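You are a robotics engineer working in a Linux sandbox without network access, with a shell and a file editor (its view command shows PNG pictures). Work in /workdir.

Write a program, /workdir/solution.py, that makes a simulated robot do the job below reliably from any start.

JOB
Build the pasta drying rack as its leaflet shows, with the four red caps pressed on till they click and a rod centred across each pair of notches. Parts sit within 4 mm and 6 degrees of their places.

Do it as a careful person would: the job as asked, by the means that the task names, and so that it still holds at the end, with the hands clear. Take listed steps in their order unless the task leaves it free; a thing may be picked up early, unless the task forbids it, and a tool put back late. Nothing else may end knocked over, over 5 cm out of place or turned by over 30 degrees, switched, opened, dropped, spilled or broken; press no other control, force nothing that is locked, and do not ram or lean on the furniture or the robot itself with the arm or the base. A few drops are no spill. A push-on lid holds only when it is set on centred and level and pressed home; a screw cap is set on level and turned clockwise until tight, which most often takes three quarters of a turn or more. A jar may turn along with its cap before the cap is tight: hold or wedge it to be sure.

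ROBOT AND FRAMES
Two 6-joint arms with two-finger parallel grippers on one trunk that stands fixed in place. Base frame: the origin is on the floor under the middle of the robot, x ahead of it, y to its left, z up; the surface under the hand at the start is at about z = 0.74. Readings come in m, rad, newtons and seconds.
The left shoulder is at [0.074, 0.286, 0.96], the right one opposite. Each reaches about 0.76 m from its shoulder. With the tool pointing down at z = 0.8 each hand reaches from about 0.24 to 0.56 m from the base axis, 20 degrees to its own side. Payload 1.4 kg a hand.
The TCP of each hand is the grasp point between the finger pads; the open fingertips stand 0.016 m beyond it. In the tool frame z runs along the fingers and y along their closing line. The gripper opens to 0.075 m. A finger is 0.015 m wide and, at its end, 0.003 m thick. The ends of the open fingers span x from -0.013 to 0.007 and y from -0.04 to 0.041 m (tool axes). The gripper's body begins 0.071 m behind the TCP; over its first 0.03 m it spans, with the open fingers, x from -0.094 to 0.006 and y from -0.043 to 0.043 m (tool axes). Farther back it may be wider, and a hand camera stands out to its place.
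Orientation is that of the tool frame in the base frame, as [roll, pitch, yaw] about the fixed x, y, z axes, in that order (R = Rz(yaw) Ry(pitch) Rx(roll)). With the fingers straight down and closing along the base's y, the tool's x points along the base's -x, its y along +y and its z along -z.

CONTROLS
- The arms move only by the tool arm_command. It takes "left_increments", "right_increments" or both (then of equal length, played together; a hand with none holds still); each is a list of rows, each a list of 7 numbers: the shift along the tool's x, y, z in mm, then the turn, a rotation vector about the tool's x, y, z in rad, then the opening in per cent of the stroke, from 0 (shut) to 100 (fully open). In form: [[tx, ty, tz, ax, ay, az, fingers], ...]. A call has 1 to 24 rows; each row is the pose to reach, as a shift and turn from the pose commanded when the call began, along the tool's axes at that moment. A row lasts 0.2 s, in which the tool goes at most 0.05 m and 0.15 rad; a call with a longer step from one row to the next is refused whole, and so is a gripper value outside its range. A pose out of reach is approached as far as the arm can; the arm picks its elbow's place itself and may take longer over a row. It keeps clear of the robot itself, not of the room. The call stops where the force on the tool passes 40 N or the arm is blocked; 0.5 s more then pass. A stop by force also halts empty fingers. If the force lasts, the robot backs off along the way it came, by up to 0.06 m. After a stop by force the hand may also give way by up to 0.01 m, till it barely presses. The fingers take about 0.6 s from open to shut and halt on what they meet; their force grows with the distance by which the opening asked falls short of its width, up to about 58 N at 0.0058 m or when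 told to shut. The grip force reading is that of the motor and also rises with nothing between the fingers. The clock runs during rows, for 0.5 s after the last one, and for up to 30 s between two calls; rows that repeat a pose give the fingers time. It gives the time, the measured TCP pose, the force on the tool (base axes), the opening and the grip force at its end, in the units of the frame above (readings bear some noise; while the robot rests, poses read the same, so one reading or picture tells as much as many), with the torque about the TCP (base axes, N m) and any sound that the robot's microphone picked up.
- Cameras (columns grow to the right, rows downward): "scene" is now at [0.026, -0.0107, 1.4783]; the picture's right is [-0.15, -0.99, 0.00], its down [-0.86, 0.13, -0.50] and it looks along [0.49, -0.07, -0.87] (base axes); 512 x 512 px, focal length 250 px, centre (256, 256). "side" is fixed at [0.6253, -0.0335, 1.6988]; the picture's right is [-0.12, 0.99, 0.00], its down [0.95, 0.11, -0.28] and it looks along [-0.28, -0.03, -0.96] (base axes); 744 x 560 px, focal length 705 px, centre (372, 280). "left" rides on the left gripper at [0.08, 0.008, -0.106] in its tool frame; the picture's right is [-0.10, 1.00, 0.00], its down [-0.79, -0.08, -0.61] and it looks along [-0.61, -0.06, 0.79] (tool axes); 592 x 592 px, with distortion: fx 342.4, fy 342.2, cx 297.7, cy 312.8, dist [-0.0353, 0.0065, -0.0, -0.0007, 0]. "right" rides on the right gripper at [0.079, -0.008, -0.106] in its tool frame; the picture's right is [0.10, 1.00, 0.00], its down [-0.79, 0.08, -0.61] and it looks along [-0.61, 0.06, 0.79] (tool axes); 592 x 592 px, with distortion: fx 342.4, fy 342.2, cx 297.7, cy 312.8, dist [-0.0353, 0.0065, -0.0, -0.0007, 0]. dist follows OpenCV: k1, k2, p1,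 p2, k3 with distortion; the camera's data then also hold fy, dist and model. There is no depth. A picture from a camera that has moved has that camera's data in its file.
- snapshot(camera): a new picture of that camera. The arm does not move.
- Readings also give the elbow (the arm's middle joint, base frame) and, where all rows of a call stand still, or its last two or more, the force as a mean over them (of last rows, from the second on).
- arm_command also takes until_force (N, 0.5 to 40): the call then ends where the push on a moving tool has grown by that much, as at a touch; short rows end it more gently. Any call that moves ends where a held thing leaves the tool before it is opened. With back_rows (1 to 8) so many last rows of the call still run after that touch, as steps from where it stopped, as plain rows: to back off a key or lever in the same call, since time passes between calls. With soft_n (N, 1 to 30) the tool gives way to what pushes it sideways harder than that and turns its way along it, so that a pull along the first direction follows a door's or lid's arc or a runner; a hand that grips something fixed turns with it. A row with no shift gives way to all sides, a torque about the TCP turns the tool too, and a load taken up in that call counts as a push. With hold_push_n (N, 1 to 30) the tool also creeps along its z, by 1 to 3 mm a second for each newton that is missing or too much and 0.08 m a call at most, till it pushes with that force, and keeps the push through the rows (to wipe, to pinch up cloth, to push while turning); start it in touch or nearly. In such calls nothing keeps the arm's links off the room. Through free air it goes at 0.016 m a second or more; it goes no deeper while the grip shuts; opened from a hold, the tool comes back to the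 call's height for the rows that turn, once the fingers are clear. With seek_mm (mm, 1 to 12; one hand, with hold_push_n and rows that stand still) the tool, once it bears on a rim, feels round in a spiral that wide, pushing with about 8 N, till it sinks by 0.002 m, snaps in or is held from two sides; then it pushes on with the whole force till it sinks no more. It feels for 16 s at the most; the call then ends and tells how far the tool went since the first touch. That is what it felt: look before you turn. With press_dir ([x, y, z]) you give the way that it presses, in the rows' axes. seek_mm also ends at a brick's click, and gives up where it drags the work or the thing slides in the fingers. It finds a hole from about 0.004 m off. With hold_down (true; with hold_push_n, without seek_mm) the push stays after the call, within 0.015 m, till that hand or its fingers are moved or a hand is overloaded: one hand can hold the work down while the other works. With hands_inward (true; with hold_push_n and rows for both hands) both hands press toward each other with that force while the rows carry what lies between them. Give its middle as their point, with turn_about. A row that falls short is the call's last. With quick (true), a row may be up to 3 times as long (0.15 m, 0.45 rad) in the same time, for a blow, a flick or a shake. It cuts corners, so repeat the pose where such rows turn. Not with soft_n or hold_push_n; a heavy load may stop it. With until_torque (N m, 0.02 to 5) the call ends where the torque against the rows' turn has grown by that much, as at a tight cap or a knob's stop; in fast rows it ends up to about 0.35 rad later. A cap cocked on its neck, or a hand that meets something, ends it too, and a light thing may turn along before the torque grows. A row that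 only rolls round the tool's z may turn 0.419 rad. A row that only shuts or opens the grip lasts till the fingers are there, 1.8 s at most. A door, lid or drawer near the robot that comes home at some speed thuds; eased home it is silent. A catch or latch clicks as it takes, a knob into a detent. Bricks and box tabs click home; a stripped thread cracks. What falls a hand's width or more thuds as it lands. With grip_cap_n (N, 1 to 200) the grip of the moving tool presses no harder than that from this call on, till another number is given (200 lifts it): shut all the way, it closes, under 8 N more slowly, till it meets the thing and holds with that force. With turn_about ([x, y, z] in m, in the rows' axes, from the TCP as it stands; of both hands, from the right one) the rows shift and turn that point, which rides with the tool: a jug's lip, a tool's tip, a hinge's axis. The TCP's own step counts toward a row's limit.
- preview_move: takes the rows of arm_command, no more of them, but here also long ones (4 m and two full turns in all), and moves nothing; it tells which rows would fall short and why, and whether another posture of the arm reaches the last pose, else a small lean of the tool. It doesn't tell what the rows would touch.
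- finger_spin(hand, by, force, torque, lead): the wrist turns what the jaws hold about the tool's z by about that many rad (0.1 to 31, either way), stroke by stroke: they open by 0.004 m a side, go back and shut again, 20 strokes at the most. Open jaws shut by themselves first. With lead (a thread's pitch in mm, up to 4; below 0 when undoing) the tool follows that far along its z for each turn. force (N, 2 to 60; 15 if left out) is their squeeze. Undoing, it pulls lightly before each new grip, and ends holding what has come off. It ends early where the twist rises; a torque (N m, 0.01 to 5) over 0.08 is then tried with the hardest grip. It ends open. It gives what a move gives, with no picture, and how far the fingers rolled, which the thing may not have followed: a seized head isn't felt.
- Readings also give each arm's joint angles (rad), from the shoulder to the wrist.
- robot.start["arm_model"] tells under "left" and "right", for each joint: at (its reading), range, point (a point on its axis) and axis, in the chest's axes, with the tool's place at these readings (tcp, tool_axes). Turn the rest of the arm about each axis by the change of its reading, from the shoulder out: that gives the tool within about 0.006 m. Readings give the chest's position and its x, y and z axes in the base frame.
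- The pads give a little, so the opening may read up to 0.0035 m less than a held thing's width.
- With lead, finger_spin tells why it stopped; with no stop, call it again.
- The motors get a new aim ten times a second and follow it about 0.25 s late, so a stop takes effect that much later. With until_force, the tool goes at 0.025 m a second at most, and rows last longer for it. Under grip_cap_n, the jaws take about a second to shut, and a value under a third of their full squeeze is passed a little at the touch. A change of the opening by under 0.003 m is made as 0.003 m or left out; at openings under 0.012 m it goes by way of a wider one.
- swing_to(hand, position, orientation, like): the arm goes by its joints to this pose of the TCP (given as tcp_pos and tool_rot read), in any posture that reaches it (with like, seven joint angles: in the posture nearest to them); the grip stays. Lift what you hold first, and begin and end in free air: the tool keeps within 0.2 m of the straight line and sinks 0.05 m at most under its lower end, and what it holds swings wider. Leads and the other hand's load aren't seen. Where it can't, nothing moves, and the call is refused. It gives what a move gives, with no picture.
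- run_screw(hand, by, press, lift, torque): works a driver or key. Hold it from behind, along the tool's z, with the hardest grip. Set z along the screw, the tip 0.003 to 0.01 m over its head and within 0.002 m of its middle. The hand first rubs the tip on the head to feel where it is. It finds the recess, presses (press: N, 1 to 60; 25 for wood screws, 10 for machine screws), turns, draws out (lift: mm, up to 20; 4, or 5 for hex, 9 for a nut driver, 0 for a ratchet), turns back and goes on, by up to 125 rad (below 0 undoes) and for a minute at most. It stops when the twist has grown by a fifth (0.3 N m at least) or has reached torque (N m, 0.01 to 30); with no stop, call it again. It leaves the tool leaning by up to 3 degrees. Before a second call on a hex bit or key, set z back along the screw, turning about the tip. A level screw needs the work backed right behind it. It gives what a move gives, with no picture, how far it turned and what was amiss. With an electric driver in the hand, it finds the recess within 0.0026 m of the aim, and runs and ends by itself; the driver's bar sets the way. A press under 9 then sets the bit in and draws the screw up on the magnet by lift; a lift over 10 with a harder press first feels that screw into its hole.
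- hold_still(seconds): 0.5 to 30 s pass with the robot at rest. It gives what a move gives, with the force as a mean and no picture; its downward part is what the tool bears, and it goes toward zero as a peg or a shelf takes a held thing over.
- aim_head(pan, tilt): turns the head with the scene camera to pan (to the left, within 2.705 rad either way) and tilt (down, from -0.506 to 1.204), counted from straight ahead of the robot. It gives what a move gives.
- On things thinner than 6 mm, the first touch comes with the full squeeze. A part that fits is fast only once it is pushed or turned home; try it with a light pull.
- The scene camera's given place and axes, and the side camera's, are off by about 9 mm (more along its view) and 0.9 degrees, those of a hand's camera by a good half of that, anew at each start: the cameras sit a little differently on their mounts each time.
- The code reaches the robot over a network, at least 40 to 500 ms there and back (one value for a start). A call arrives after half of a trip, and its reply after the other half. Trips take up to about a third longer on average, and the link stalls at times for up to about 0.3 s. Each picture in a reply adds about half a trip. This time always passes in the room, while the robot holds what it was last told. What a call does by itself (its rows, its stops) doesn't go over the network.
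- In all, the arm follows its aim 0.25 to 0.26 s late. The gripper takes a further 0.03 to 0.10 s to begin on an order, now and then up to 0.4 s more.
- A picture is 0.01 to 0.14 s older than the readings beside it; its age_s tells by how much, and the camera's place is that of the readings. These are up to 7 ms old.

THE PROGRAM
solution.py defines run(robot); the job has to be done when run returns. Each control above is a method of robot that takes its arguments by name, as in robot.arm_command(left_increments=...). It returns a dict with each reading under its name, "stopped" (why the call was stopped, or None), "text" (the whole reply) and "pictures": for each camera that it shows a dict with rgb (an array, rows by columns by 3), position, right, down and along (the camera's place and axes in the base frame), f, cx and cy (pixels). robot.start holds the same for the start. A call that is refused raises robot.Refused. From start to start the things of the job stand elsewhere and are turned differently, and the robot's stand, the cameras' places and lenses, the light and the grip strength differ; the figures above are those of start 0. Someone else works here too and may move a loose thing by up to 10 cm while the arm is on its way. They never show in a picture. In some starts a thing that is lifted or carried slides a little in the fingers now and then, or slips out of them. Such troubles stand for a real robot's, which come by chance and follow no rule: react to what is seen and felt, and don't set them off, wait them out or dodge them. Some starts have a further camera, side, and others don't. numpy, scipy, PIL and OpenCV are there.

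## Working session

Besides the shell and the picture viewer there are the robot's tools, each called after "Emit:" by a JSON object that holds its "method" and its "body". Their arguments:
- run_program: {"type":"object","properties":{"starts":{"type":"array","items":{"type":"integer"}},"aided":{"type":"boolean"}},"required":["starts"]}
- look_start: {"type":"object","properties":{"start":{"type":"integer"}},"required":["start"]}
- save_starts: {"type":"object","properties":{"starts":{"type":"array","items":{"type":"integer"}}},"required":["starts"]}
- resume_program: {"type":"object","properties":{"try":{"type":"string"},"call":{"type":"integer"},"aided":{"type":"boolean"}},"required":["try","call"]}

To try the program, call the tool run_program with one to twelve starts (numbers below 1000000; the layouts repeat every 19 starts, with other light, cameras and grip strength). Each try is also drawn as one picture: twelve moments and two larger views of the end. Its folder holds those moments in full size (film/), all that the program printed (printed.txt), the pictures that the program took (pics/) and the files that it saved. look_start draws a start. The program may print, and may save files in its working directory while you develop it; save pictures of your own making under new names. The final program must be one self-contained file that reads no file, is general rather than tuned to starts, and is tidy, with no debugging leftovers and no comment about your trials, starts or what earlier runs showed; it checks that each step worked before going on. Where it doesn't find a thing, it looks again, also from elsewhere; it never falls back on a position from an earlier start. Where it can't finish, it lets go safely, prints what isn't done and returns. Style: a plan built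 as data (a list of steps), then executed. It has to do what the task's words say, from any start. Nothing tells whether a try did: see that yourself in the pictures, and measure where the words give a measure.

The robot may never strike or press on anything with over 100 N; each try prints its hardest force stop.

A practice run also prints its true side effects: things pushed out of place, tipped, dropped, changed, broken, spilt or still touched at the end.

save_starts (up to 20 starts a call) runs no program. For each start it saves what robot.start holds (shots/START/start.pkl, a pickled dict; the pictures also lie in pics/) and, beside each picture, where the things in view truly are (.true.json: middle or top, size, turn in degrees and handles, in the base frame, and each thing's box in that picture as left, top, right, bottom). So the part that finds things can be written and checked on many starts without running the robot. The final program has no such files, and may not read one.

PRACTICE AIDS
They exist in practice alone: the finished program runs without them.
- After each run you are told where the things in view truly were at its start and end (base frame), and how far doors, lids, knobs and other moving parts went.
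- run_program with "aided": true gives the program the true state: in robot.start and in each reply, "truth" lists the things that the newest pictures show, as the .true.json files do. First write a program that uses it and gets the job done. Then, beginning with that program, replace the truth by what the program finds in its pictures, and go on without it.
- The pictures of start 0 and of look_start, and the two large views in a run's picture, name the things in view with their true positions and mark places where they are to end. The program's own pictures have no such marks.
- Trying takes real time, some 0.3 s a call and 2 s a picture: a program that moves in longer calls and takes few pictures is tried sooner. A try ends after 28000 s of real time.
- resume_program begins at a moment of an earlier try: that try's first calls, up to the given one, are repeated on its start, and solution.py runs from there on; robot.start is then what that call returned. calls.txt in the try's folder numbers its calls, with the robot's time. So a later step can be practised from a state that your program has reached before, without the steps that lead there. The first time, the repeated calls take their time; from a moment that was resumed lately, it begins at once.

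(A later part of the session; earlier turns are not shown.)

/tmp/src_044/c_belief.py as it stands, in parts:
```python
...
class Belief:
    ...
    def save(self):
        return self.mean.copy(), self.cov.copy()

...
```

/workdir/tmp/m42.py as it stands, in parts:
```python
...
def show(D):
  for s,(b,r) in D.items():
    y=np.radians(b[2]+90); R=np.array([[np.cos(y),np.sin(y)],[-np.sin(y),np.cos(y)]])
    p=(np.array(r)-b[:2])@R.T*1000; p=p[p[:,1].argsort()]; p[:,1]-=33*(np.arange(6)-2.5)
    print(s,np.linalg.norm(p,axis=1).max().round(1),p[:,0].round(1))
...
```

Emit:
{"method": "run_program", "body": {"starts": [142,143,144,145,146,147,148,149,150,151,152,153], "aided": false}}

```text
start 142: the program ran to its end; ended at 1099 s after 747 calls; force stops 0; side effects: none; picture: runs/044_start142/film.png
truly, at the start (base frame, m): rack base middle [0.455, -0.028, 0.754], turned -91.0 degrees; rack post middle [0.4, -0.2, 0.848], turned -91.0 degrees; rack post middle [0.452, -0.201, 0.848], turned -91.0 degrees; rack post middle [0.504, -0.202, 0.848], turned -91.0 degrees; rack post middle [0.556, -0.203, 0.848], turned -91.0 degrees; notched rail middle [0.346, -0.032, 0.751], turned -95.0 degrees; notched rail middle [0.277, -0.026, 0.751], turned -87.0 degrees; drying rod middle [0.526, 0.276, 0.758], turned -102.0 degrees; drying rod middle [0.521, 0.25, 0.758], turned -102.0 degrees; drying rod middle [0.515, 0.224, 0.758], turned -102.0 degrees; drying rod middle [0.51, 0.197, 0.758], turned -102.0 degrees; drying rod middle [0.504, 0.171, 0.758], turned -102.0 degrees; drying rod middle [0.498, 0.144, 0.758], turned -102.0 degrees; post cap middle [0.381, -0.26, 0.75], turned 171.0 degrees; post cap middle [0.597, -0.269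, 0.75], turned -101.0 degrees; post cap middle [0.458, -0.273, 0.75], turned 148.0 degrees
truly, at the end (base frame, m): rack base middle [0.455, -0.028, 0.754], turned -91.0 degrees; rack post middle [0.509, 0.081, 0.849], turned -71.0 degrees; rack post middle [0.505, -0.139, 0.849], turned -113.0 degrees; rack post middle [0.405, 0.083, 0.849], turned -52.0 degrees; rack post middle [0.401, -0.137, 0.849], turned -70.0 degrees; notched rail middle [0.507, -0.029, 0.929], turned -91.0 degrees; notched rail middle [0.403, -0.028, 0.929], turned -91.0 degrees; drying rod middle [0.456, 0.021, 0.935], turned -91.0 degrees; drying rod middle [0.456, 0.054, 0.935], turned -91.0 degrees; drying rod middle [0.455, -0.078, 0.935], turned -90.0 degrees; drying rod middle [0.455, -0.045, 0.935], turned -91.0 degrees; drying rod middle [0.454, -0.111, 0.935], turned -90.0 degrees; drying rod middle [0.455, -0.012, 0.935], turned -90.0 degrees; post cap middle [0.505, -0.139, 0.951], turned 170.0 degrees; post cap middle [0.405, 0.083, 0.951], turned -61.0 degrees; post cap middle [0.509, 0.081, 0.951], turned 178.0 degrees
fit the far rail: the rail is not where it was

start 143: the program ran to its end; ended at 1360 s after 780 calls; force stops 0; side effects: none; picture: runs/044_start143/film.png
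truly, at the start (base frame, m): rack base middle [0.429, -0.016, 0.754], turned -89.0 degrees; rack post middle [0.377, -0.243, 0.848], turned -80.0 degrees; rack post middle [0.428, -0.234, 0.848], turned -80.0 degrees; rack post middle [0.479, -0.225, 0.848], turned -80.0 degrees; rack post middle [0.531, -0.217, 0.848], turned -80.0 degrees; notched rail middle [0.298, -0.023, 0.751], turned -87.0 degrees; notched rail middle [0.225, -0.023, 0.751], turned -82.0 degrees; drying rod middle [0.409, 0.282, 0.758], turned -94.0 degrees; drying rod middle [0.407, 0.255, 0.758], turned -94.0 degrees; drying rod middle [0.405, 0.228, 0.758], turned -94.0 degrees; drying rod middle [0.402, 0.201, 0.758], turned -94.0 degrees; drying rod middle [0.4, 0.174, 0.758], turned -94.0 degrees; drying rod middle [0.398, 0.147, 0.758], turned -94.0 degrees; post cap middle [0.185, -0.222, 0.75], turned 160.0 degrees; post cap middle [0.323, -0.237, 0.75], turned -3.0 degrees; post cap middle [0.555, 0.048, 0.75], turned 77.0 degrees
truly, at the end (base frame, m): rack base middle [0.429, -0.016, 0.754], turned -89.0 degrees; rack post middle [0.48, 0.094, 0.849], turned -49.0 degrees; rack post middle [0.482, -0.126, 0.849], turned -69.0 degrees; rack post middle [0.376, 0.093, 0.849], turned -39.0 degrees; rack post middle [0.378, -0.127, 0.849], turned -59.0 degrees; notched rail middle [0.481, -0.015, 0.929], turned -90.0 degrees; notched rail middle [0.376, -0.017, 0.929], turned -90.0 degrees; drying rod middle [0.428, 0.0, 0.935], turned -89.0 degrees; drying rod middle [0.43, -0.065, 0.935], turned -89.0 degrees; drying rod middle [0.43, -0.099, 0.935], turned -89.0 degrees; drying rod middle [0.428, -0.032, 0.935], turned -89.0 degrees; drying rod middle [0.429, 0.033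, 0.935], turned -89.0 degrees; drying rod middle [0.427, 0.067, 0.935], turned -89.0 degrees; post cap middle [0.378, -0.127, 0.951], turned -141.0 degrees; post cap middle [0.482, -0.125, 0.951], turned 2.0 degrees; post cap middle [0.376, 0.093, 0.951], turned 132.0 degrees
bring the rails within reach: the right arm was stopped: stopped in row 7 (right hand): the held thing left the tool; the commanded pose is now the measured one

start 144: the program ran to its end; ended at 1012 s after 657 calls; force stops 0; side effects: none; picture: runs/044_start144/film.png
truly, at the start (base frame, m): rack base middle [0.474, -0.08, 0.754], turned -93.0 degrees; rack post middle [0.335, -0.286, 0.848], turned -105.0 degrees; rack post middle [0.385, -0.299, 0.848], turned -105.0 degrees; rack post middle [0.435, -0.312, 0.848], turned -105.0 degrees; rack post middle [0.486, -0.326, 0.848], turned -105.0 degrees; notched rail middle [0.347, -0.068, 0.751], turned -93.0 degrees; notched rail middle [0.269, 0.002, 0.751], turned -73.0 degrees; drying rod middle [0.48, 0.227, 0.758], turned -99.0 degrees; drying rod middle [0.476, 0.201, 0.758], turned -99.0 degrees; drying rod middle [0.472, 0.174, 0.758], turned -99.0 degrees; drying rod middle [0.468, 0.147, 0.758], turned -99.0 degrees; drying rod middle [0.464, 0.121, 0.758], turned -99.0 degrees; drying rod middle [0.459, 0.094, 0.758], turned -99.0 degrees; post cap middle [0.579, -0.274, 0.75], turned -132.0 degrees; post cap middle [0.617, -0.344, 0.75], turned -108.0 degrees; post cap middle [0.241, -0.278, 0.75], turned -96.0 degrees
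truly, at the end (base frame, m): rack base middle [0.474, -0.08, 0.754], turned -93.0 degrees; rack post middle [0.531, 0.028, 0.849], turned -66.0 degrees; rack post middle [0.521, -0.192, 0.849], turned -97.0 degrees; rack post middle [0.427, 0.032, 0.849], turned -68.0 degrees; rack post middle [0.417, -0.187, 0.849], turned -88.0 degrees; notched rail middle [0.527, -0.082, 0.929], turned -93.0 degrees; notched rail middle [0.422, -0.078, 0.929], turned -93.0 degrees; drying rod middle [0.476, -0.031, 0.935], turned -93.0 degrees; drying rod middle [0.477, 0.002, 0.935], turned -93.0 degrees; drying rod middle [0.476, -0.064, 0.935], turned -93.0 degrees; drying rod middle [0.474, -0.097, 0.935], turned -93.0 degrees; drying rod middle [0.471, -0.13, 0.935], turned -93.0 degrees; drying rod middle [0.47, -0.162, 0.935], turned -93.0 degrees; post cap middle [0.521, -0.192, 0.951], turned -125.0 degrees; post cap middle [0.427, 0.032, 0.951], turned -62.0 degrees; post cap middle [0.417, -0.187, 0.951], turned -148.0 degrees

start 145: the program ran to its end; ended at 1486 s after 734 calls; force stops 0; side effects: none; picture: runs/044_start145/film.png
truly, at the start (base frame, m): rack base middle [0.432, -0.034, 0.754], turned -89.0 degrees; rack post middle [0.37, -0.227, 0.848], turned -85.0 degrees; rack post middle [0.422, -0.223, 0.848], turned -85.0 degrees; rack post middle [0.474, -0.219, 0.848], turned -85.0 degrees; rack post middle [0.526, -0.215, 0.848], turned -85.0 degrees; notched rail middle [0.318, -0.025, 0.751], turned -85.0 degrees; notched rail middle [0.221, -0.008, 0.751], turned -80.0 degrees; drying rod middle [0.345, 0.291, 0.758], turned -94.0 degrees; drying rod middle [0.343, 0.264, 0.758], turned -94.0 degrees; drying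 rod middle [0.341, 0.237, 0.758], turned -94.0 degrees; drying rod middle [0.339, 0.21, 0.758], turned -94.0 degrees; drying rod middle [0.337, 0.183, 0.758], turned -94.0 degrees; drying rod middle [0.335, 0.156, 0.758], turned -94.0 degrees; post cap middle [0.205, -0.207, 0.75], turned 5.0 degrees; post cap middle [0.545, -0.051, 0.75], turned -143.0 degrees; post cap middle [0.305, -0.288, 0.75], turned 130.0 degrees
truly, at the end (base frame, m): rack base middle [0.432, -0.034, 0.754], turned -89.0 degrees; rack post middle [0.482, 0.077, 0.849], turned -55.0 degrees; rack post middle [0.486, -0.143, 0.849], turned -85.0 degrees; rack post middle [0.378, 0.075, 0.849], turned -43.0 degrees; rack post middle [0.382, -0.145, 0.849], turned -66.0 degrees; notched rail middle [0.485, -0.034, 0.929], turned -89.0 degrees; notched rail middle [0.38, -0.035, 0.929], turned -89.0 degrees; drying rod middle [0.433, 0.015, 0.935], turned -89.0 degrees; drying rod middle [0.434, -0.117, 0.935], turned -89.0 degrees; drying rod middle [0.432, -0.084, 0.935], turned -89.0 degrees; drying rod middle [0.432, -0.051, 0.935], turned -89.0 degrees; drying rod middle [0.433, -0.017, 0.935], turned -90.0 degrees; drying rod middle [0.432, 0.048, 0.935], turned -90.0 degrees; post cap middle [0.382, -0.145, 0.951], turned -173.0 degrees; post cap middle [0.483, 0.077, 0.951], turned -43.0 degrees; post cap middle [0.486, -0.143, 0.951], turned 99.0 degrees

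start 146: the program ran to its end; ended at 1014 s after 654 calls; force stops 0; side effects: none; picture: runs/044_start146/film.png
truly, at the start (base frame, m): rack base middle [0.491, -0.08, 0.754], turned -93.0 degrees; rack post middle [0.381, -0.273, 0.848], turned -88.0 degrees; rack post middle [0.433, -0.271, 0.848], turned -88.0 degrees; rack post middle [0.485, -0.269, 0.848], turned -88.0 degrees; rack post middle [0.537, -0.267, 0.848], turned -88.0 degrees; notched rail middle [0.369, -0.048, 0.751], turned -84.0 degrees; notched rail middle [0.256, -0.11, 0.751], turned -76.0 degrees; drying rod middle [0.473, 0.241, 0.758], turned -88.0 degrees; drying rod middle [0.474, 0.214, 0.758], turned -88.0 degrees; drying rod middle [0.475, 0.187, 0.758], turned -88.0 degrees; drying rod middle [0.476, 0.16, 0.758], turned -88.0 degrees; drying rod middle [0.477, 0.133, 0.758], turned -88.0 degrees; drying rod middle [0.478, 0.106, 0.758], turned -88.0 degrees; post cap middle [0.675, -0.317, 0.75], turned 54.0 degrees; post cap middle [0.532, -0.333, 0.75], turned -170.0 degrees; post cap middle [0.438, -0.35, 0.75], turned 11.0 degrees
truly, at the end (base frame, m): rack base middle [0.491, -0.08, 0.754], turned -93.0 degrees; rack post middle [0.549, 0.027, 0.849], turned -62.0 degrees; rack post middle [0.537, -0.192, 0.849], turned -91.0 degrees; rack post middle [0.446, 0.033, 0.849], turned -63.0 degrees; rack post middle [0.433, -0.187, 0.849], turned -81.0 degrees; notched rail middle [0.543, -0.083, 0.929], turned -93.0 degrees; notched rail middle [0.44, -0.077, 0.929], turned -93.0 degrees; drying rod middle [0.496, 0.003, 0.935], turned -94.0 degrees; drying rod middle [0.494, -0.031, 0.935], turned -93.0 degrees; drying rod middle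 [0.492, -0.064, 0.935], turned -93.0 degrees; drying rod middle [0.489, -0.096, 0.935], turned -93.0 degrees; drying rod middle [0.489, -0.13, 0.935], turned -93.0 degrees; drying rod middle [0.486, -0.162, 0.935], turned -93.0 degrees; post cap middle [0.433, -0.187, 0.951], turned 81.0 degrees; post cap middle [0.549, 0.027, 0.951], turned -144.0 degrees; post cap middle [0.537, -0.192, 0.951], turned 33.0 degrees

start 147: the program ran to its end; ended at 1041 s after 640 calls; force stops 0; side effects: none; picture: runs/044_start147/film.png
truly, at the start (base frame, m): rack base middle [0.457, -0.018, 0.754], turned -89.0 degrees; rack post middle [0.381, -0.202, 0.848], turned -92.0 degrees; rack post middle [0.433, -0.203, 0.848], turned -92.0 degrees; rack post middle [0.485, -0.204, 0.848], turned -92.0 degrees; rack post middle [0.537, -0.206, 0.848], turned -92.0 degrees; notched rail middle [0.355, -0.03, 0.751], turned -90.0 degrees; notched rail middle [0.252, -0.053, 0.751], turned -88.0 degrees; drying rod middle [0.46, 0.278, 0.758], turned -90.0 degrees; drying rod middle [0.46, 0.251, 0.758], turned -90.0 degrees; drying rod middle [0.46, 0.224, 0.758], turned -90.0 degrees; drying rod middle [0.46, 0.197, 0.758], turned -90.0 degrees; drying rod middle [0.46, 0.17, 0.758], turned -90.0 degrees; drying rod middle [0.46, 0.143, 0.758], turned -90.0 degrees; post cap middle [0.504, -0.298, 0.75], turned -55.0 degrees; post cap middle [0.552, -0.263, 0.75], turned -63.0 degrees; post cap middle [0.281, -0.256, 0.75], turned -38.0 degrees
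truly, at the end (base frame, m): rack base middle [0.457, -0.018, 0.754], turned -89.0 degrees; rack post middle [0.508, 0.093, 0.849], turned -71.0 degrees; rack post middle [0.51, -0.127, 0.849], turned -72.0 degrees; rack post middle [0.404, 0.092, 0.849], turned -52.0 degrees; rack post middle [0.406, -0.128, 0.849], turned -73.0 degrees; notched rail middle [0.51, -0.018, 0.929], turned -89.0 degrees; notched rail middle [0.406, -0.018, 0.929], turned -90.0 degrees; drying rod middle [0.457, -0.035, 0.935], turned -90.0 degrees; drying rod middle [0.458, -0.002, 0.935], turned -90.0 degrees; drying rod middle [0.458, -0.068, 0.935], turned -90.0 degrees; drying rod middle [0.458, -0.101, 0.935], turned -90.0 degrees; drying rod middle [0.457, 0.032, 0.935], turned -90.0 degrees; drying rod middle [0.456, 0.065, 0.935], turned -90.0 degrees; post cap middle [0.51, -0.127, 0.951], turned -24.0 degrees; post cap middle [0.404, 0.092, 0.951], turned -23.0 degrees; post cap middle [0.508, 0.093, 0.951], turned 12.0 degrees

start 148: the program ran to its end; ended at 1102 s after 698 calls; force stops 0; side effects: none; picture: runs/044_start148/film.png
truly, at the start (base frame, m): rack base middle [0.475, -0.08, 0.754], turned -90.0 degrees; rack post middle [0.416, -0.258, 0.848], turned -91.0 degrees; rack post middle [0.468, -0.259, 0.848], turned -91.0 degrees; rack post middle [0.52, -0.261, 0.848], turned -91.0 degrees; rack post middle [0.572, -0.262, 0.848], turned -91.0 degrees; notched rail middle [0.381, -0.055, 0.751], turned -90.0 degrees; notched rail middle [0.327, -0.029, 0.751], turned -89.0 degrees; drying rod middle [0.456, 0.237, 0.758], turned -85.0 degrees; drying rod middle [0.459, 0.21, 0.758], turned -85.0 degrees; drying rod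 middle [0.461, 0.183, 0.758], turned -85.0 degrees; drying rod middle [0.463, 0.157, 0.758], turned -85.0 degrees; drying rod middle [0.466, 0.13, 0.758], turned -85.0 degrees; drying rod middle [0.468, 0.103, 0.758], turned -85.0 degrees; post cap middle [0.59, -0.106, 0.75], turned 160.0 degrees; post cap middle [0.553, -0.333, 0.75], turned 87.0 degrees; post cap middle [0.304, -0.31, 0.75], turned -21.0 degrees
truly, at the end (base frame, m): rack base middle [0.475, -0.08, 0.754], turned -90.0 degrees; rack post middle [0.527, 0.03, 0.849], turned -69.0 degrees; rack post middle [0.527, -0.19, 0.849], turned -89.0 degrees; rack post middle [0.423, 0.03, 0.849], turned -59.0 degrees; rack post middle [0.423, -0.19, 0.849], turned -80.0 degrees; notched rail middle [0.527, -0.08, 0.929], turned -90.0 degrees; notched rail middle [0.423, -0.08, 0.929], turned -90.0 degrees; drying rod middle [0.473, 0.002, 0.935], turned -89.0 degrees; drying rod middle [0.475, -0.031, 0.935], turned -90.0 degrees; drying rod middle [0.475, -0.064, 0.935], turned -90.0 degrees; drying rod middle [0.474, -0.13, 0.935], turned -90.0 degrees; drying rod middle [0.475, -0.162, 0.935], turned -90.0 degrees; drying rod middle [0.475, -0.097, 0.935], turned -90.0 degrees; post cap middle [0.527, -0.19, 0.951], turned 150.0 degrees; post cap middle [0.527, 0.03, 0.951], turned 100.0 degrees; post cap middle [0.423, 0.03, 0.951], turned -31.0 degrees

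start 149: the program ran to its end; ended at 1149 s after 745 calls; force stops 0; side effects: none; picture: runs/044_start149/film.png
truly, at the start (base frame, m): rack base middle [0.473, -0.136, 0.754], turned -89.0 degrees; rack post middle [0.386, -0.354, 0.848], turned -91.0 degrees; rack post middle [0.438, -0.355, 0.848], turned -91.0 degrees; rack post middle [0.49, -0.356, 0.848], turned -91.0 degrees; rack post middle [0.542, -0.357, 0.848], turned -91.0 degrees; notched rail middle [0.36, -0.115, 0.751], turned -95.0 degrees; notched rail middle [0.273, -0.131, 0.751], turned -101.0 degrees; drying rod middle [0.369, 0.186, 0.758], turned -79.0 degrees; drying rod middle [0.374, 0.16, 0.758], turned -79.0 degrees; drying rod middle [0.38, 0.133, 0.758], turned -79.0 degrees; drying rod middle [0.385, 0.107, 0.758], turned -79.0 degrees; drying rod middle [0.39, 0.08, 0.758], turned -79.0 degrees; drying rod middle [0.395, 0.054, 0.758], turned -79.0 degrees; post cap middle [0.302, -0.39, 0.75], turned 176.0 degrees; post cap middle [0.61, -0.207, 0.75], turned 100.0 degrees; post cap middle [0.366, -0.271, 0.75], turned 163.0 degrees
truly, at the end (base frame, m): rack base middle [0.473, -0.136, 0.754], turned -89.0 degrees; rack post middle [0.524, -0.026, 0.849], turned -49.0 degrees; rack post middle [0.527, -0.245, 0.849], turned -70.0 degrees; rack post middle [0.42, -0.027, 0.849], turned -40.0 degrees; rack post middle [0.423, -0.247, 0.849], turned -68.0 degrees; notched rail middle [0.526, -0.135, 0.929], turned -89.0 degrees; notched rail middle [0.421, -0.137, 0.929], turned -90.0 degrees; drying rod middle [0.473, -0.054, 0.935], turned -89.0 degrees; drying rod middle [0.473, -0.087, 0.935], turned -89.0 degrees; drying rod middle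 [0.473, -0.12, 0.935], turned -89.0 degrees; drying rod middle [0.473, -0.152, 0.935], turned -89.0 degrees; drying rod middle [0.474, -0.219, 0.935], turned -89.0 degrees; drying rod middle [0.473, -0.186, 0.935], turned -89.0 degrees; post cap middle [0.524, -0.026, 0.951], turned -83.0 degrees; post cap middle [0.527, -0.245, 0.951], turned -28.0 degrees; post cap middle [0.423, -0.247, 0.951], turned 14.0 degrees

start 150: the program ran to its end; ended at 1101 s after 720 calls; force stops 0; side effects: none; picture: runs/044_start150/film.png
truly, at the start (base frame, m): rack base middle [0.489, -0.068, 0.754], turned -88.0 degrees; rack post middle [0.371, -0.262, 0.848], turned -90.0 degrees; rack post middle [0.423, -0.261, 0.848], turned -90.0 degrees; rack post middle [0.475, -0.261, 0.848], turned -90.0 degrees; rack post middle [0.527, -0.261, 0.848], turned -90.0 degrees; notched rail middle [0.355, -0.051, 0.751], turned -85.0 degrees; notched rail middle [0.285, -0.024, 0.751], turned -86.0 degrees; drying rod middle [0.445, 0.242, 0.758], turned -91.0 degrees; drying rod middle [0.444, 0.215, 0.758], turned -91.0 degrees; drying rod middle [0.444, 0.188, 0.758], turned -91.0 degrees; drying rod middle [0.443, 0.161, 0.758], turned -91.0 degrees; drying rod middle [0.442, 0.134, 0.758], turned -91.0 degrees; drying rod middle [0.442, 0.107, 0.758], turned -91.0 degrees; post cap middle [0.389, -0.346, 0.75], turned 66.0 degrees; post cap middle [0.626, -0.215, 0.75], turned -39.0 degrees; post cap middle [0.664, -0.297, 0.75], turned 6.0 degrees
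truly, at the end (base frame, m): rack base middle [0.489, -0.068, 0.754], turned -88.0 degrees; rack post middle [0.537, 0.044, 0.849], turned -65.0 degrees; rack post middle [0.544, -0.176, 0.849], turned -86.0 degrees; rack post middle [0.433, 0.04, 0.85], turned -55.0 degrees; rack post middle [0.441, -0.179, 0.849], turned -78.0 degrees; notched rail middle [0.541, -0.066, 0.929], turned -88.0 degrees; notched rail middle [0.437, -0.069, 0.929], turned -88.0 degrees; drying rod middle [0.485, 0.015, 0.935], turned -88.0 degrees; drying rod middle [0.487, -0.019, 0.935], turned -88.0 degrees; drying rod middle [0.488, -0.051, 0.935], turned -88.0 degrees; drying rod middle [0.49, -0.085, 0.935], turned -88.0 degrees; drying rod middle [0.491, -0.116, 0.935], turned -88.0 degrees; drying rod middle [0.492, -0.15, 0.935], turned -88.0 degrees; post cap middle [0.544, -0.176, 0.951], turned 89.0 degrees; post cap middle [0.433, 0.04, 0.951], turned -35.0 degrees; post cap middle [0.441, -0.179, 0.951], turned 18.0 degrees

start 151: the program ran to its end; ended at 1219 s after 752 calls; force stops 0; side effects: none; picture: runs/044_start151/film.png
truly, at the start (base frame, m): rack base middle [0.506, -0.077, 0.754], turned -90.0 degrees; rack post middle [0.367, -0.255, 0.848], turned -93.0 degrees; rack post middle [0.419, -0.257, 0.848], turned -93.0 degrees; rack post middle [0.471, -0.26, 0.848], turned -93.0 degrees; rack post middle [0.523, -0.262, 0.848], turned -93.0 degrees; notched rail middle [0.367, -0.081, 0.751], turned -87.0 degrees; notched rail middle [0.279, -0.084, 0.751], turned -86.0 degrees; drying rod middle [0.516, 0.228, 0.758], turned -100.0 degrees; drying rod middle [0.511, 0.201, 0.758], turned -100.0 degrees; drying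 rod middle [0.507, 0.174, 0.758], turned -100.0 degrees; drying rod middle [0.502, 0.148, 0.758], turned -100.0 degrees; drying rod middle [0.497, 0.121, 0.758], turned -100.0 degrees; drying rod middle [0.493, 0.095, 0.758], turned -100.0 degrees; post cap middle [0.237, -0.313, 0.75], turned 158.0 degrees; post cap middle [0.32, -0.341, 0.75], turned 125.0 degrees; post cap middle [0.602, -0.119, 0.75], turned 89.0 degrees
truly, at the end (base frame, m): rack base middle [0.506, -0.077, 0.754], turned -90.0 degrees; rack post middle [0.558, 0.032, 0.849], turned -75.0 degrees; rack post middle [0.557, -0.188, 0.849], turned -93.0 degrees; rack post middle [0.454, 0.033, 0.849], turned -64.0 degrees; rack post middle [0.453, -0.187, 0.849], turned -85.0 degrees; notched rail middle [0.558, -0.078, 0.929], turned -90.0 degrees; notched rail middle [0.454, -0.077, 0.929], turned -90.0 degrees; drying rod middle [0.506, -0.028, 0.935], turned -90.0 degrees; drying rod middle [0.505, -0.061, 0.935], turned -90.0 degrees; drying rod middle [0.506, 0.006, 0.935], turned -90.0 degrees; drying rod middle [0.504, -0.094, 0.935], turned -90.0 degrees; drying rod middle [0.506, -0.16, 0.935], turned -90.0 degrees; drying rod middle [0.505, -0.127, 0.935], turned -90.0 degrees; post cap middle [0.453, -0.187, 0.951], turned -103.0 degrees; post cap middle [0.454, 0.033, 0.951], turned -148.0 degrees; post cap middle [0.557, -0.188, 0.951], turned 110.0 degrees

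start 152: the program ran to its end; ended at 1371 s after 674 calls; force stops 0; side effects: none; picture: runs/044_start152/film.png
truly, at the start (base frame, m): rack base middle [0.454, -0.064, 0.754], turned -90.0 degrees; rack post middle [0.373, -0.328, 0.848], turned -80.0 degrees; rack post middle [0.424, -0.318, 0.848], turned -80.0 degrees; rack post middle [0.475, -0.309, 0.848], turned -80.0 degrees; rack post middle [0.526, -0.299, 0.848], turned -80.0 degrees; notched rail middle [0.352, -0.084, 0.751], turned -91.0 degrees; notched rail middle [0.258, -0.04, 0.751], turned -77.0 degrees; drying rod middle [0.418, 0.234, 0.758], turned -95.0 degrees; drying rod middle [0.416, 0.207, 0.758], turned -95.0 degrees; drying rod middle [0.413, 0.18, 0.758], turned -95.0 degrees; drying rod middle [0.411, 0.153, 0.758], turned -95.0 degrees; drying rod middle [0.409, 0.126, 0.758], turned -95.0 degrees; drying rod middle [0.406, 0.099, 0.758], turned -95.0 degrees; post cap middle [0.233, -0.236, 0.75], turned 161.0 degrees; post cap middle [0.282, -0.227, 0.75], turned 61.0 degrees; post cap middle [0.249, -0.303, 0.75], turned 89.0 degrees
truly, at the end (base frame, m): rack base middle [0.454, -0.064, 0.754], turned -90.0 degrees; rack post middle [0.505, 0.047, 0.849], turned -30.0 degrees; rack post middle [0.507, -0.173, 0.849], turned -69.0 degrees; rack post middle [0.401, 0.046, 0.849], turned -30.0 degrees; rack post middle [0.403, -0.174, 0.849], turned -60.0 degrees; notched rail middle [0.506, -0.064, 0.929], turned -90.0 degrees; notched rail middle [0.402, -0.065, 0.929], turned -90.0 degrees; drying rod middle [0.454, -0.048, 0.935], turned -89.0 degrees; drying rod middle [0.453, -0.015, 0.935], turned -90.0 degrees; drying rod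 middle [0.453, -0.08, 0.935], turned -89.0 degrees; drying rod middle [0.454, -0.113, 0.935], turned -89.0 degrees; drying rod middle [0.455, -0.147, 0.935], turned -90.0 degrees; drying rod middle [0.453, 0.018, 0.935], turned -89.0 degrees; post cap middle [0.401, 0.046, 0.951], turned -149.0 degrees; post cap middle [0.505, 0.047, 0.951], turned 101.0 degrees; post cap middle [0.507, -0.173, 0.951], turned 20.0 degrees

start 153: the program ran to its end; ended at 1236 s after 698 calls; force stops 0; side effects: none; picture: runs/044_start153/film.png
truly, at the start (base frame, m): rack base middle [0.503, -0.074, 0.754], turned -93.0 degrees; rack post middle [0.398, -0.263, 0.848], turned -98.0 degrees; rack post middle [0.449, -0.27, 0.848], turned -98.0 degrees; rack post middle [0.501, -0.277, 0.848], turned -98.0 degrees; rack post middle [0.552, -0.285, 0.848], turned -98.0 degrees; notched rail middle [0.364, -0.095, 0.751], turned -87.0 degrees; notched rail middle [0.3, -0.078, 0.751], turned -93.0 degrees; drying rod middle [0.339, 0.228, 0.758], turned -84.0 degrees; drying rod middle [0.342, 0.201, 0.758], turned -84.0 degrees; drying rod middle [0.345, 0.175, 0.758], turned -84.0 degrees; drying rod middle [0.347, 0.148, 0.758], turned -84.0 degrees; drying rod middle [0.35, 0.121, 0.758], turned -84.0 degrees; drying rod middle [0.353, 0.094, 0.758], turned -84.0 degrees; post cap middle [0.655, -0.306, 0.75], turned 180.0 degrees; post cap middle [0.277, -0.255, 0.75], turned -63.0 degrees; post cap middle [0.308, -0.31, 0.75], turned -79.0 degrees
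truly, at the end (base frame, m): rack base middle [0.503, -0.074, 0.754], turned -93.0 degrees; rack post middle [0.56, 0.034, 0.849], turned -71.0 degrees; rack post middle [0.549, -0.186, 0.849], turned -91.0 degrees; rack post middle [0.456, 0.039, 0.849], turned -72.0 degrees; rack post middle [0.445, -0.181, 0.849], turned -83.0 degrees; notched rail middle [0.555, -0.076, 0.929], turned -93.0 degrees; notched rail middle [0.451, -0.072, 0.929], turned -93.0 degrees; drying rod middle [0.507, 0.008, 0.935], turned -93.0 degrees; drying rod middle [0.505, -0.025, 0.935], turned -93.0 degrees; drying rod middle [0.505, -0.057, 0.935], turned -93.0 degrees; drying rod middle [0.502, -0.09, 0.935], turned -92.0 degrees; drying rod middle [0.5, -0.123, 0.935], turned -93.0 degrees; drying rod middle [0.5, -0.156, 0.935], turned -93.0 degrees; post cap middle [0.445, -0.181, 0.951], turned -164.0 degrees; post cap middle [0.56, 0.034, 0.951], turned -24.0 degrees; post cap middle [0.456, 0.039, 0.951], turned 26.0 degrees
```

```bash
cd /workdir; cat > tmp/m44.py <<'E'
from m42 import show
show({142:((.455,-.028,-91),[(.456,.021),(.456,.054),(.455,-.078),(.455,-.045),(.454,-.111),(.455,-.012)]),
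143:((.429,-.016,-89),[(.428,0),(.43,-.065),(.43,-.099),(.428,-.032),(.429,.033),(.427,.067)]),
144:((.474,-.08,-93),[(.476,-.031),(.477,.002),(.476,-.064),(.474,-.097),(.471,-.13),(.47,-.162)]),
145:((.432,-.034,-89),[(.433,.015),(.434,-.117),(.432,-.084),(.432,-.051),(.433,-.017),(.432,.048)]),
146:((.491,-.08,-93),[(.496,.003),(.494,-.031),(.492,-.064),(.489,-.096),(.489,-.13),(.486,-.162)]),
147:((.457,-.018,-89),[(.457,-.035),(.458,-.002),(.458,-.068),(.458,-.101),(.457,.032),(.456,.065)]),
148:((.475,-.08,-90),[(.473,.002),(.475,-.031),(.475,-.064),(.474,-.13),(.475,-.162),(.475,-.097)]),
149:((.473,-.136,-89),[(.473,-.054),(.473,-.087),(.473,-.12),(.473,-.152),(.474,-.219),(.473,-.186)]),
150:((.489,-.068,-88),[(.485,.015),(.487,-.019),(.488,-.051),(.49,-.085),(.491,-.116),(.492,-.15)]),
151:((.506,-.077,-90),[(.506,-.028),(.505,-.061),(.506,.006),(.504,-.094),(.506,-.16),(.505,-.127)]),
152:((.454,-.064,-90),[(.454,-.048),(.453,-.015),(.453,-.08),(.454,-.113),(.455,-.147),(.453,.018)]),
153:((.503,-.074,-93),[(.507,.008),(.505,-.025),(.505,-.057),(.502,-.09),(.5,-.123),(.5,-.156)])})
E
(cd tmp; python3 m44.py); cat > tmp/ends.py <<'E'
import glob, sys, numpy as np
from PIL import Image, ImageDraw
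M=Image.new('RGB',(1440,1080))
for k,d in enumerate(sorted(glob.glob(f'/workdir/runs/{sys.argv[1]}_start*'))):
    f=sorted(glob.glob(d+'/film/*.png'))[-1]
    im=Image.open(f).convert('RGB'); a=np.array(im).astype(float)
    w=(a[...,0]>1.25*a[...,1])&(a[...,1]>1.35*a[...,2])&(a[...,0]>70)
    ys,xs=np.nonzero(w); cx,cy=np.median(xs),np.median(ys)
    c=im.crop((int(cx-75),int(cy-65),int(cx+75),int(cy+85))).resize((360,360),Image.LANCZOS).point(lambda v:min(255,v*1.5))
    ImageDraw.Draw(c).text((5,5),d.split('/')[-1],fill='yellow'); M.paste(c,(360*(k%4),360*(k//4)))
M.save('/workdir/tmp/end2.png')
E
python3 tmp/ends.py 044; ls runs/044_start143/pics/*.png | sed -n 12,50p | xargs -n1 basename | tr '\n' ' '
```

```text
142 1.0 [ 0.4  0.9  0.3 -0.3  0.1 -0.4]
143 1.4 [-0.4  0.1 -1.3 -0.7  0.9 -0.6]
144 1.4 [ 0.3 -0.4  0.9  1.2 -0.6 -1.3]
145 1.9 [ 0.6 -0.9 -0.3  1.3  1.9  1.4]
146 1.2 [-0.7  0.6 -1.2  0.2  0.4  0.6]
147 1.4 [-0.4  0.1 -0.3  1.3  0.9  0.4]
148 2.1 [ 0. -1.  0.  0.  0. -2.]
149 1.5 [-0.4 -0.9 -0.3  0.3  0.9  1.4]
150 1.5 [ 0.1  0.3  0.4 -0.4 -0.3 -1.1]
151 2.1 [ 0. -1. -2. -1.  0.  0.]
152 1.1 [ 1.  0. -1.  0. -1. -1.]
153 1.4 [ 1.3 -0.4 -0.2  1.1 -0.6 -0.3]
024_right.png 026_right.png 030_left.png 033_left.png 035_left.png 038_left.png 040_left.png 043_left.png 045_left.png 053_right.png 055_right.png 058_right.png 061_right.png 065_right.png 074_left.png 076_left.png 078_left.png 081_left.png 088_right.png 091_right.png 093_right.png 096_right.png 100_right.png 103_right.png 105_right.png 107_right.png 110_right.png 114_right.png 117_right.png 119_right.png 121_right.png 124_right.png 128_right.png 130_right.png 132_right.png 134_right.png 139_right.png 144_right.png 147_right.png 
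```

View /workdir/tmp/end2.png

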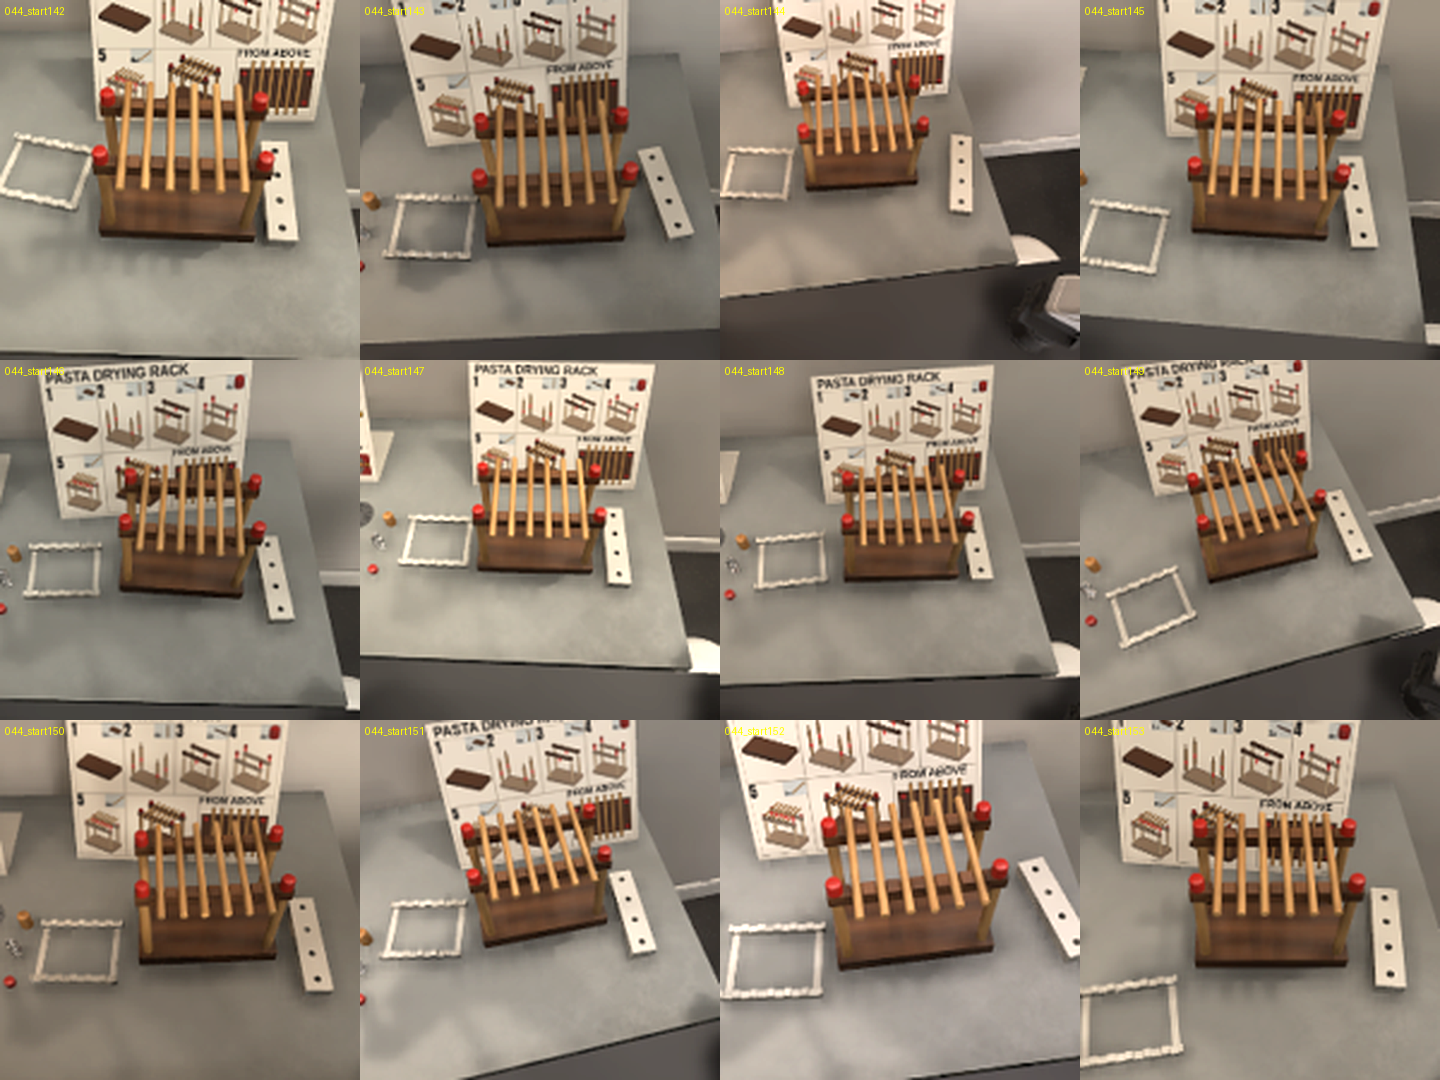

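View /workdir/runs/044_start143/film.png

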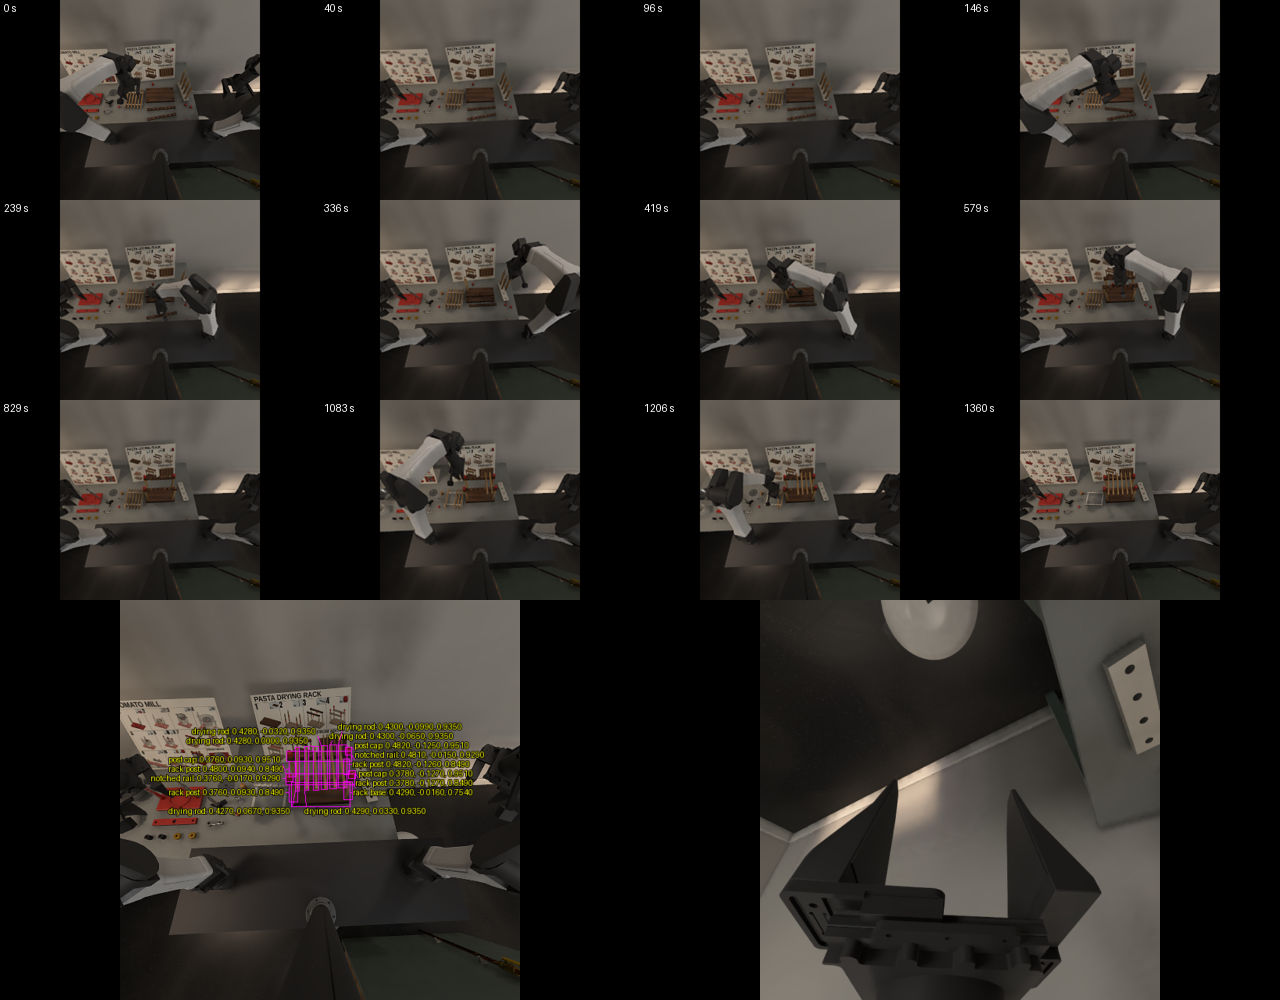

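```bash
cd /workdir; python3 - <<'E'
from PIL import Image, ImageDraw
M=Image.new('RGB',(1480,370))
for k,n in enumerate(('093','096','100','103')):
    im=Image.open(f'runs/044_start143/pics/{n}_right.png').convert('RGB').resize((370,370)).point(lambda v:min(255,v*1.4)); ImageDraw.Draw(im).text((5,5),n,fill='yellow'); M.paste(im,(370*k,0))
M.save('tmp/m.png')
E
cmp solution.py runs/044_start142/solution.py && echo same
```

```text
same
```

View /workdir/tmp/m.png

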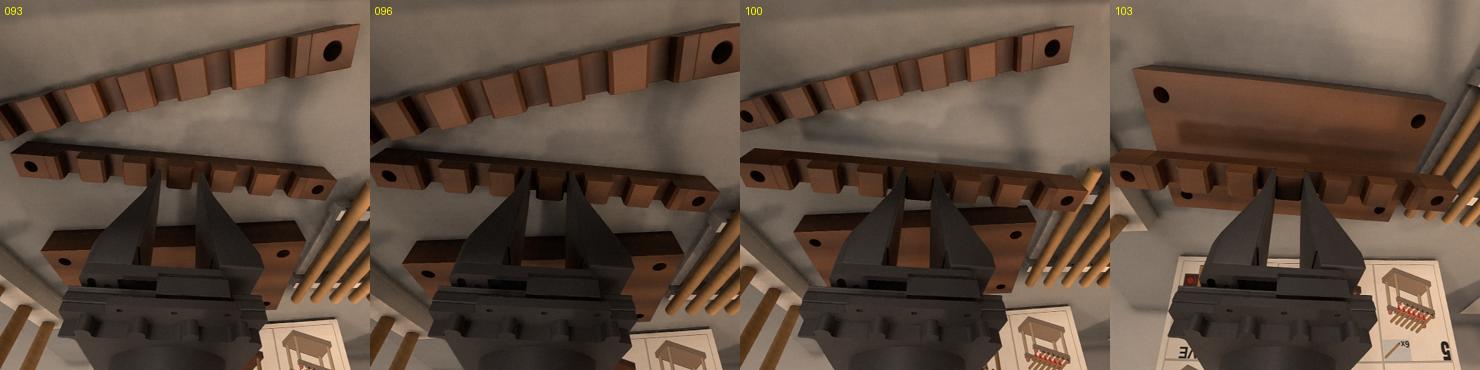

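```bash
cd /workdir; python3 - <<'E'
from PIL import Image, ImageDraw
import glob
fs=[f for f in sorted(glob.glob('runs/044_start143/pics/*.png')) if 124<=int(f.split('/')[-1][:3])<=175][:12]
M=Image.new('RGB',(1500,500))
for k,f in enumerate(fs):
    im=Image.open(f).convert('RGB').resize((250,250)).point(lambda v:min(255,v*1.4)); ImageDraw.Draw(im).text((5,5),f.split('/')[-1],fill='yellow'); M.paste(im,(250*(k%6),250*(k//6)))
M.save('tmp/m.png')
E
```

```text
(no output)
```

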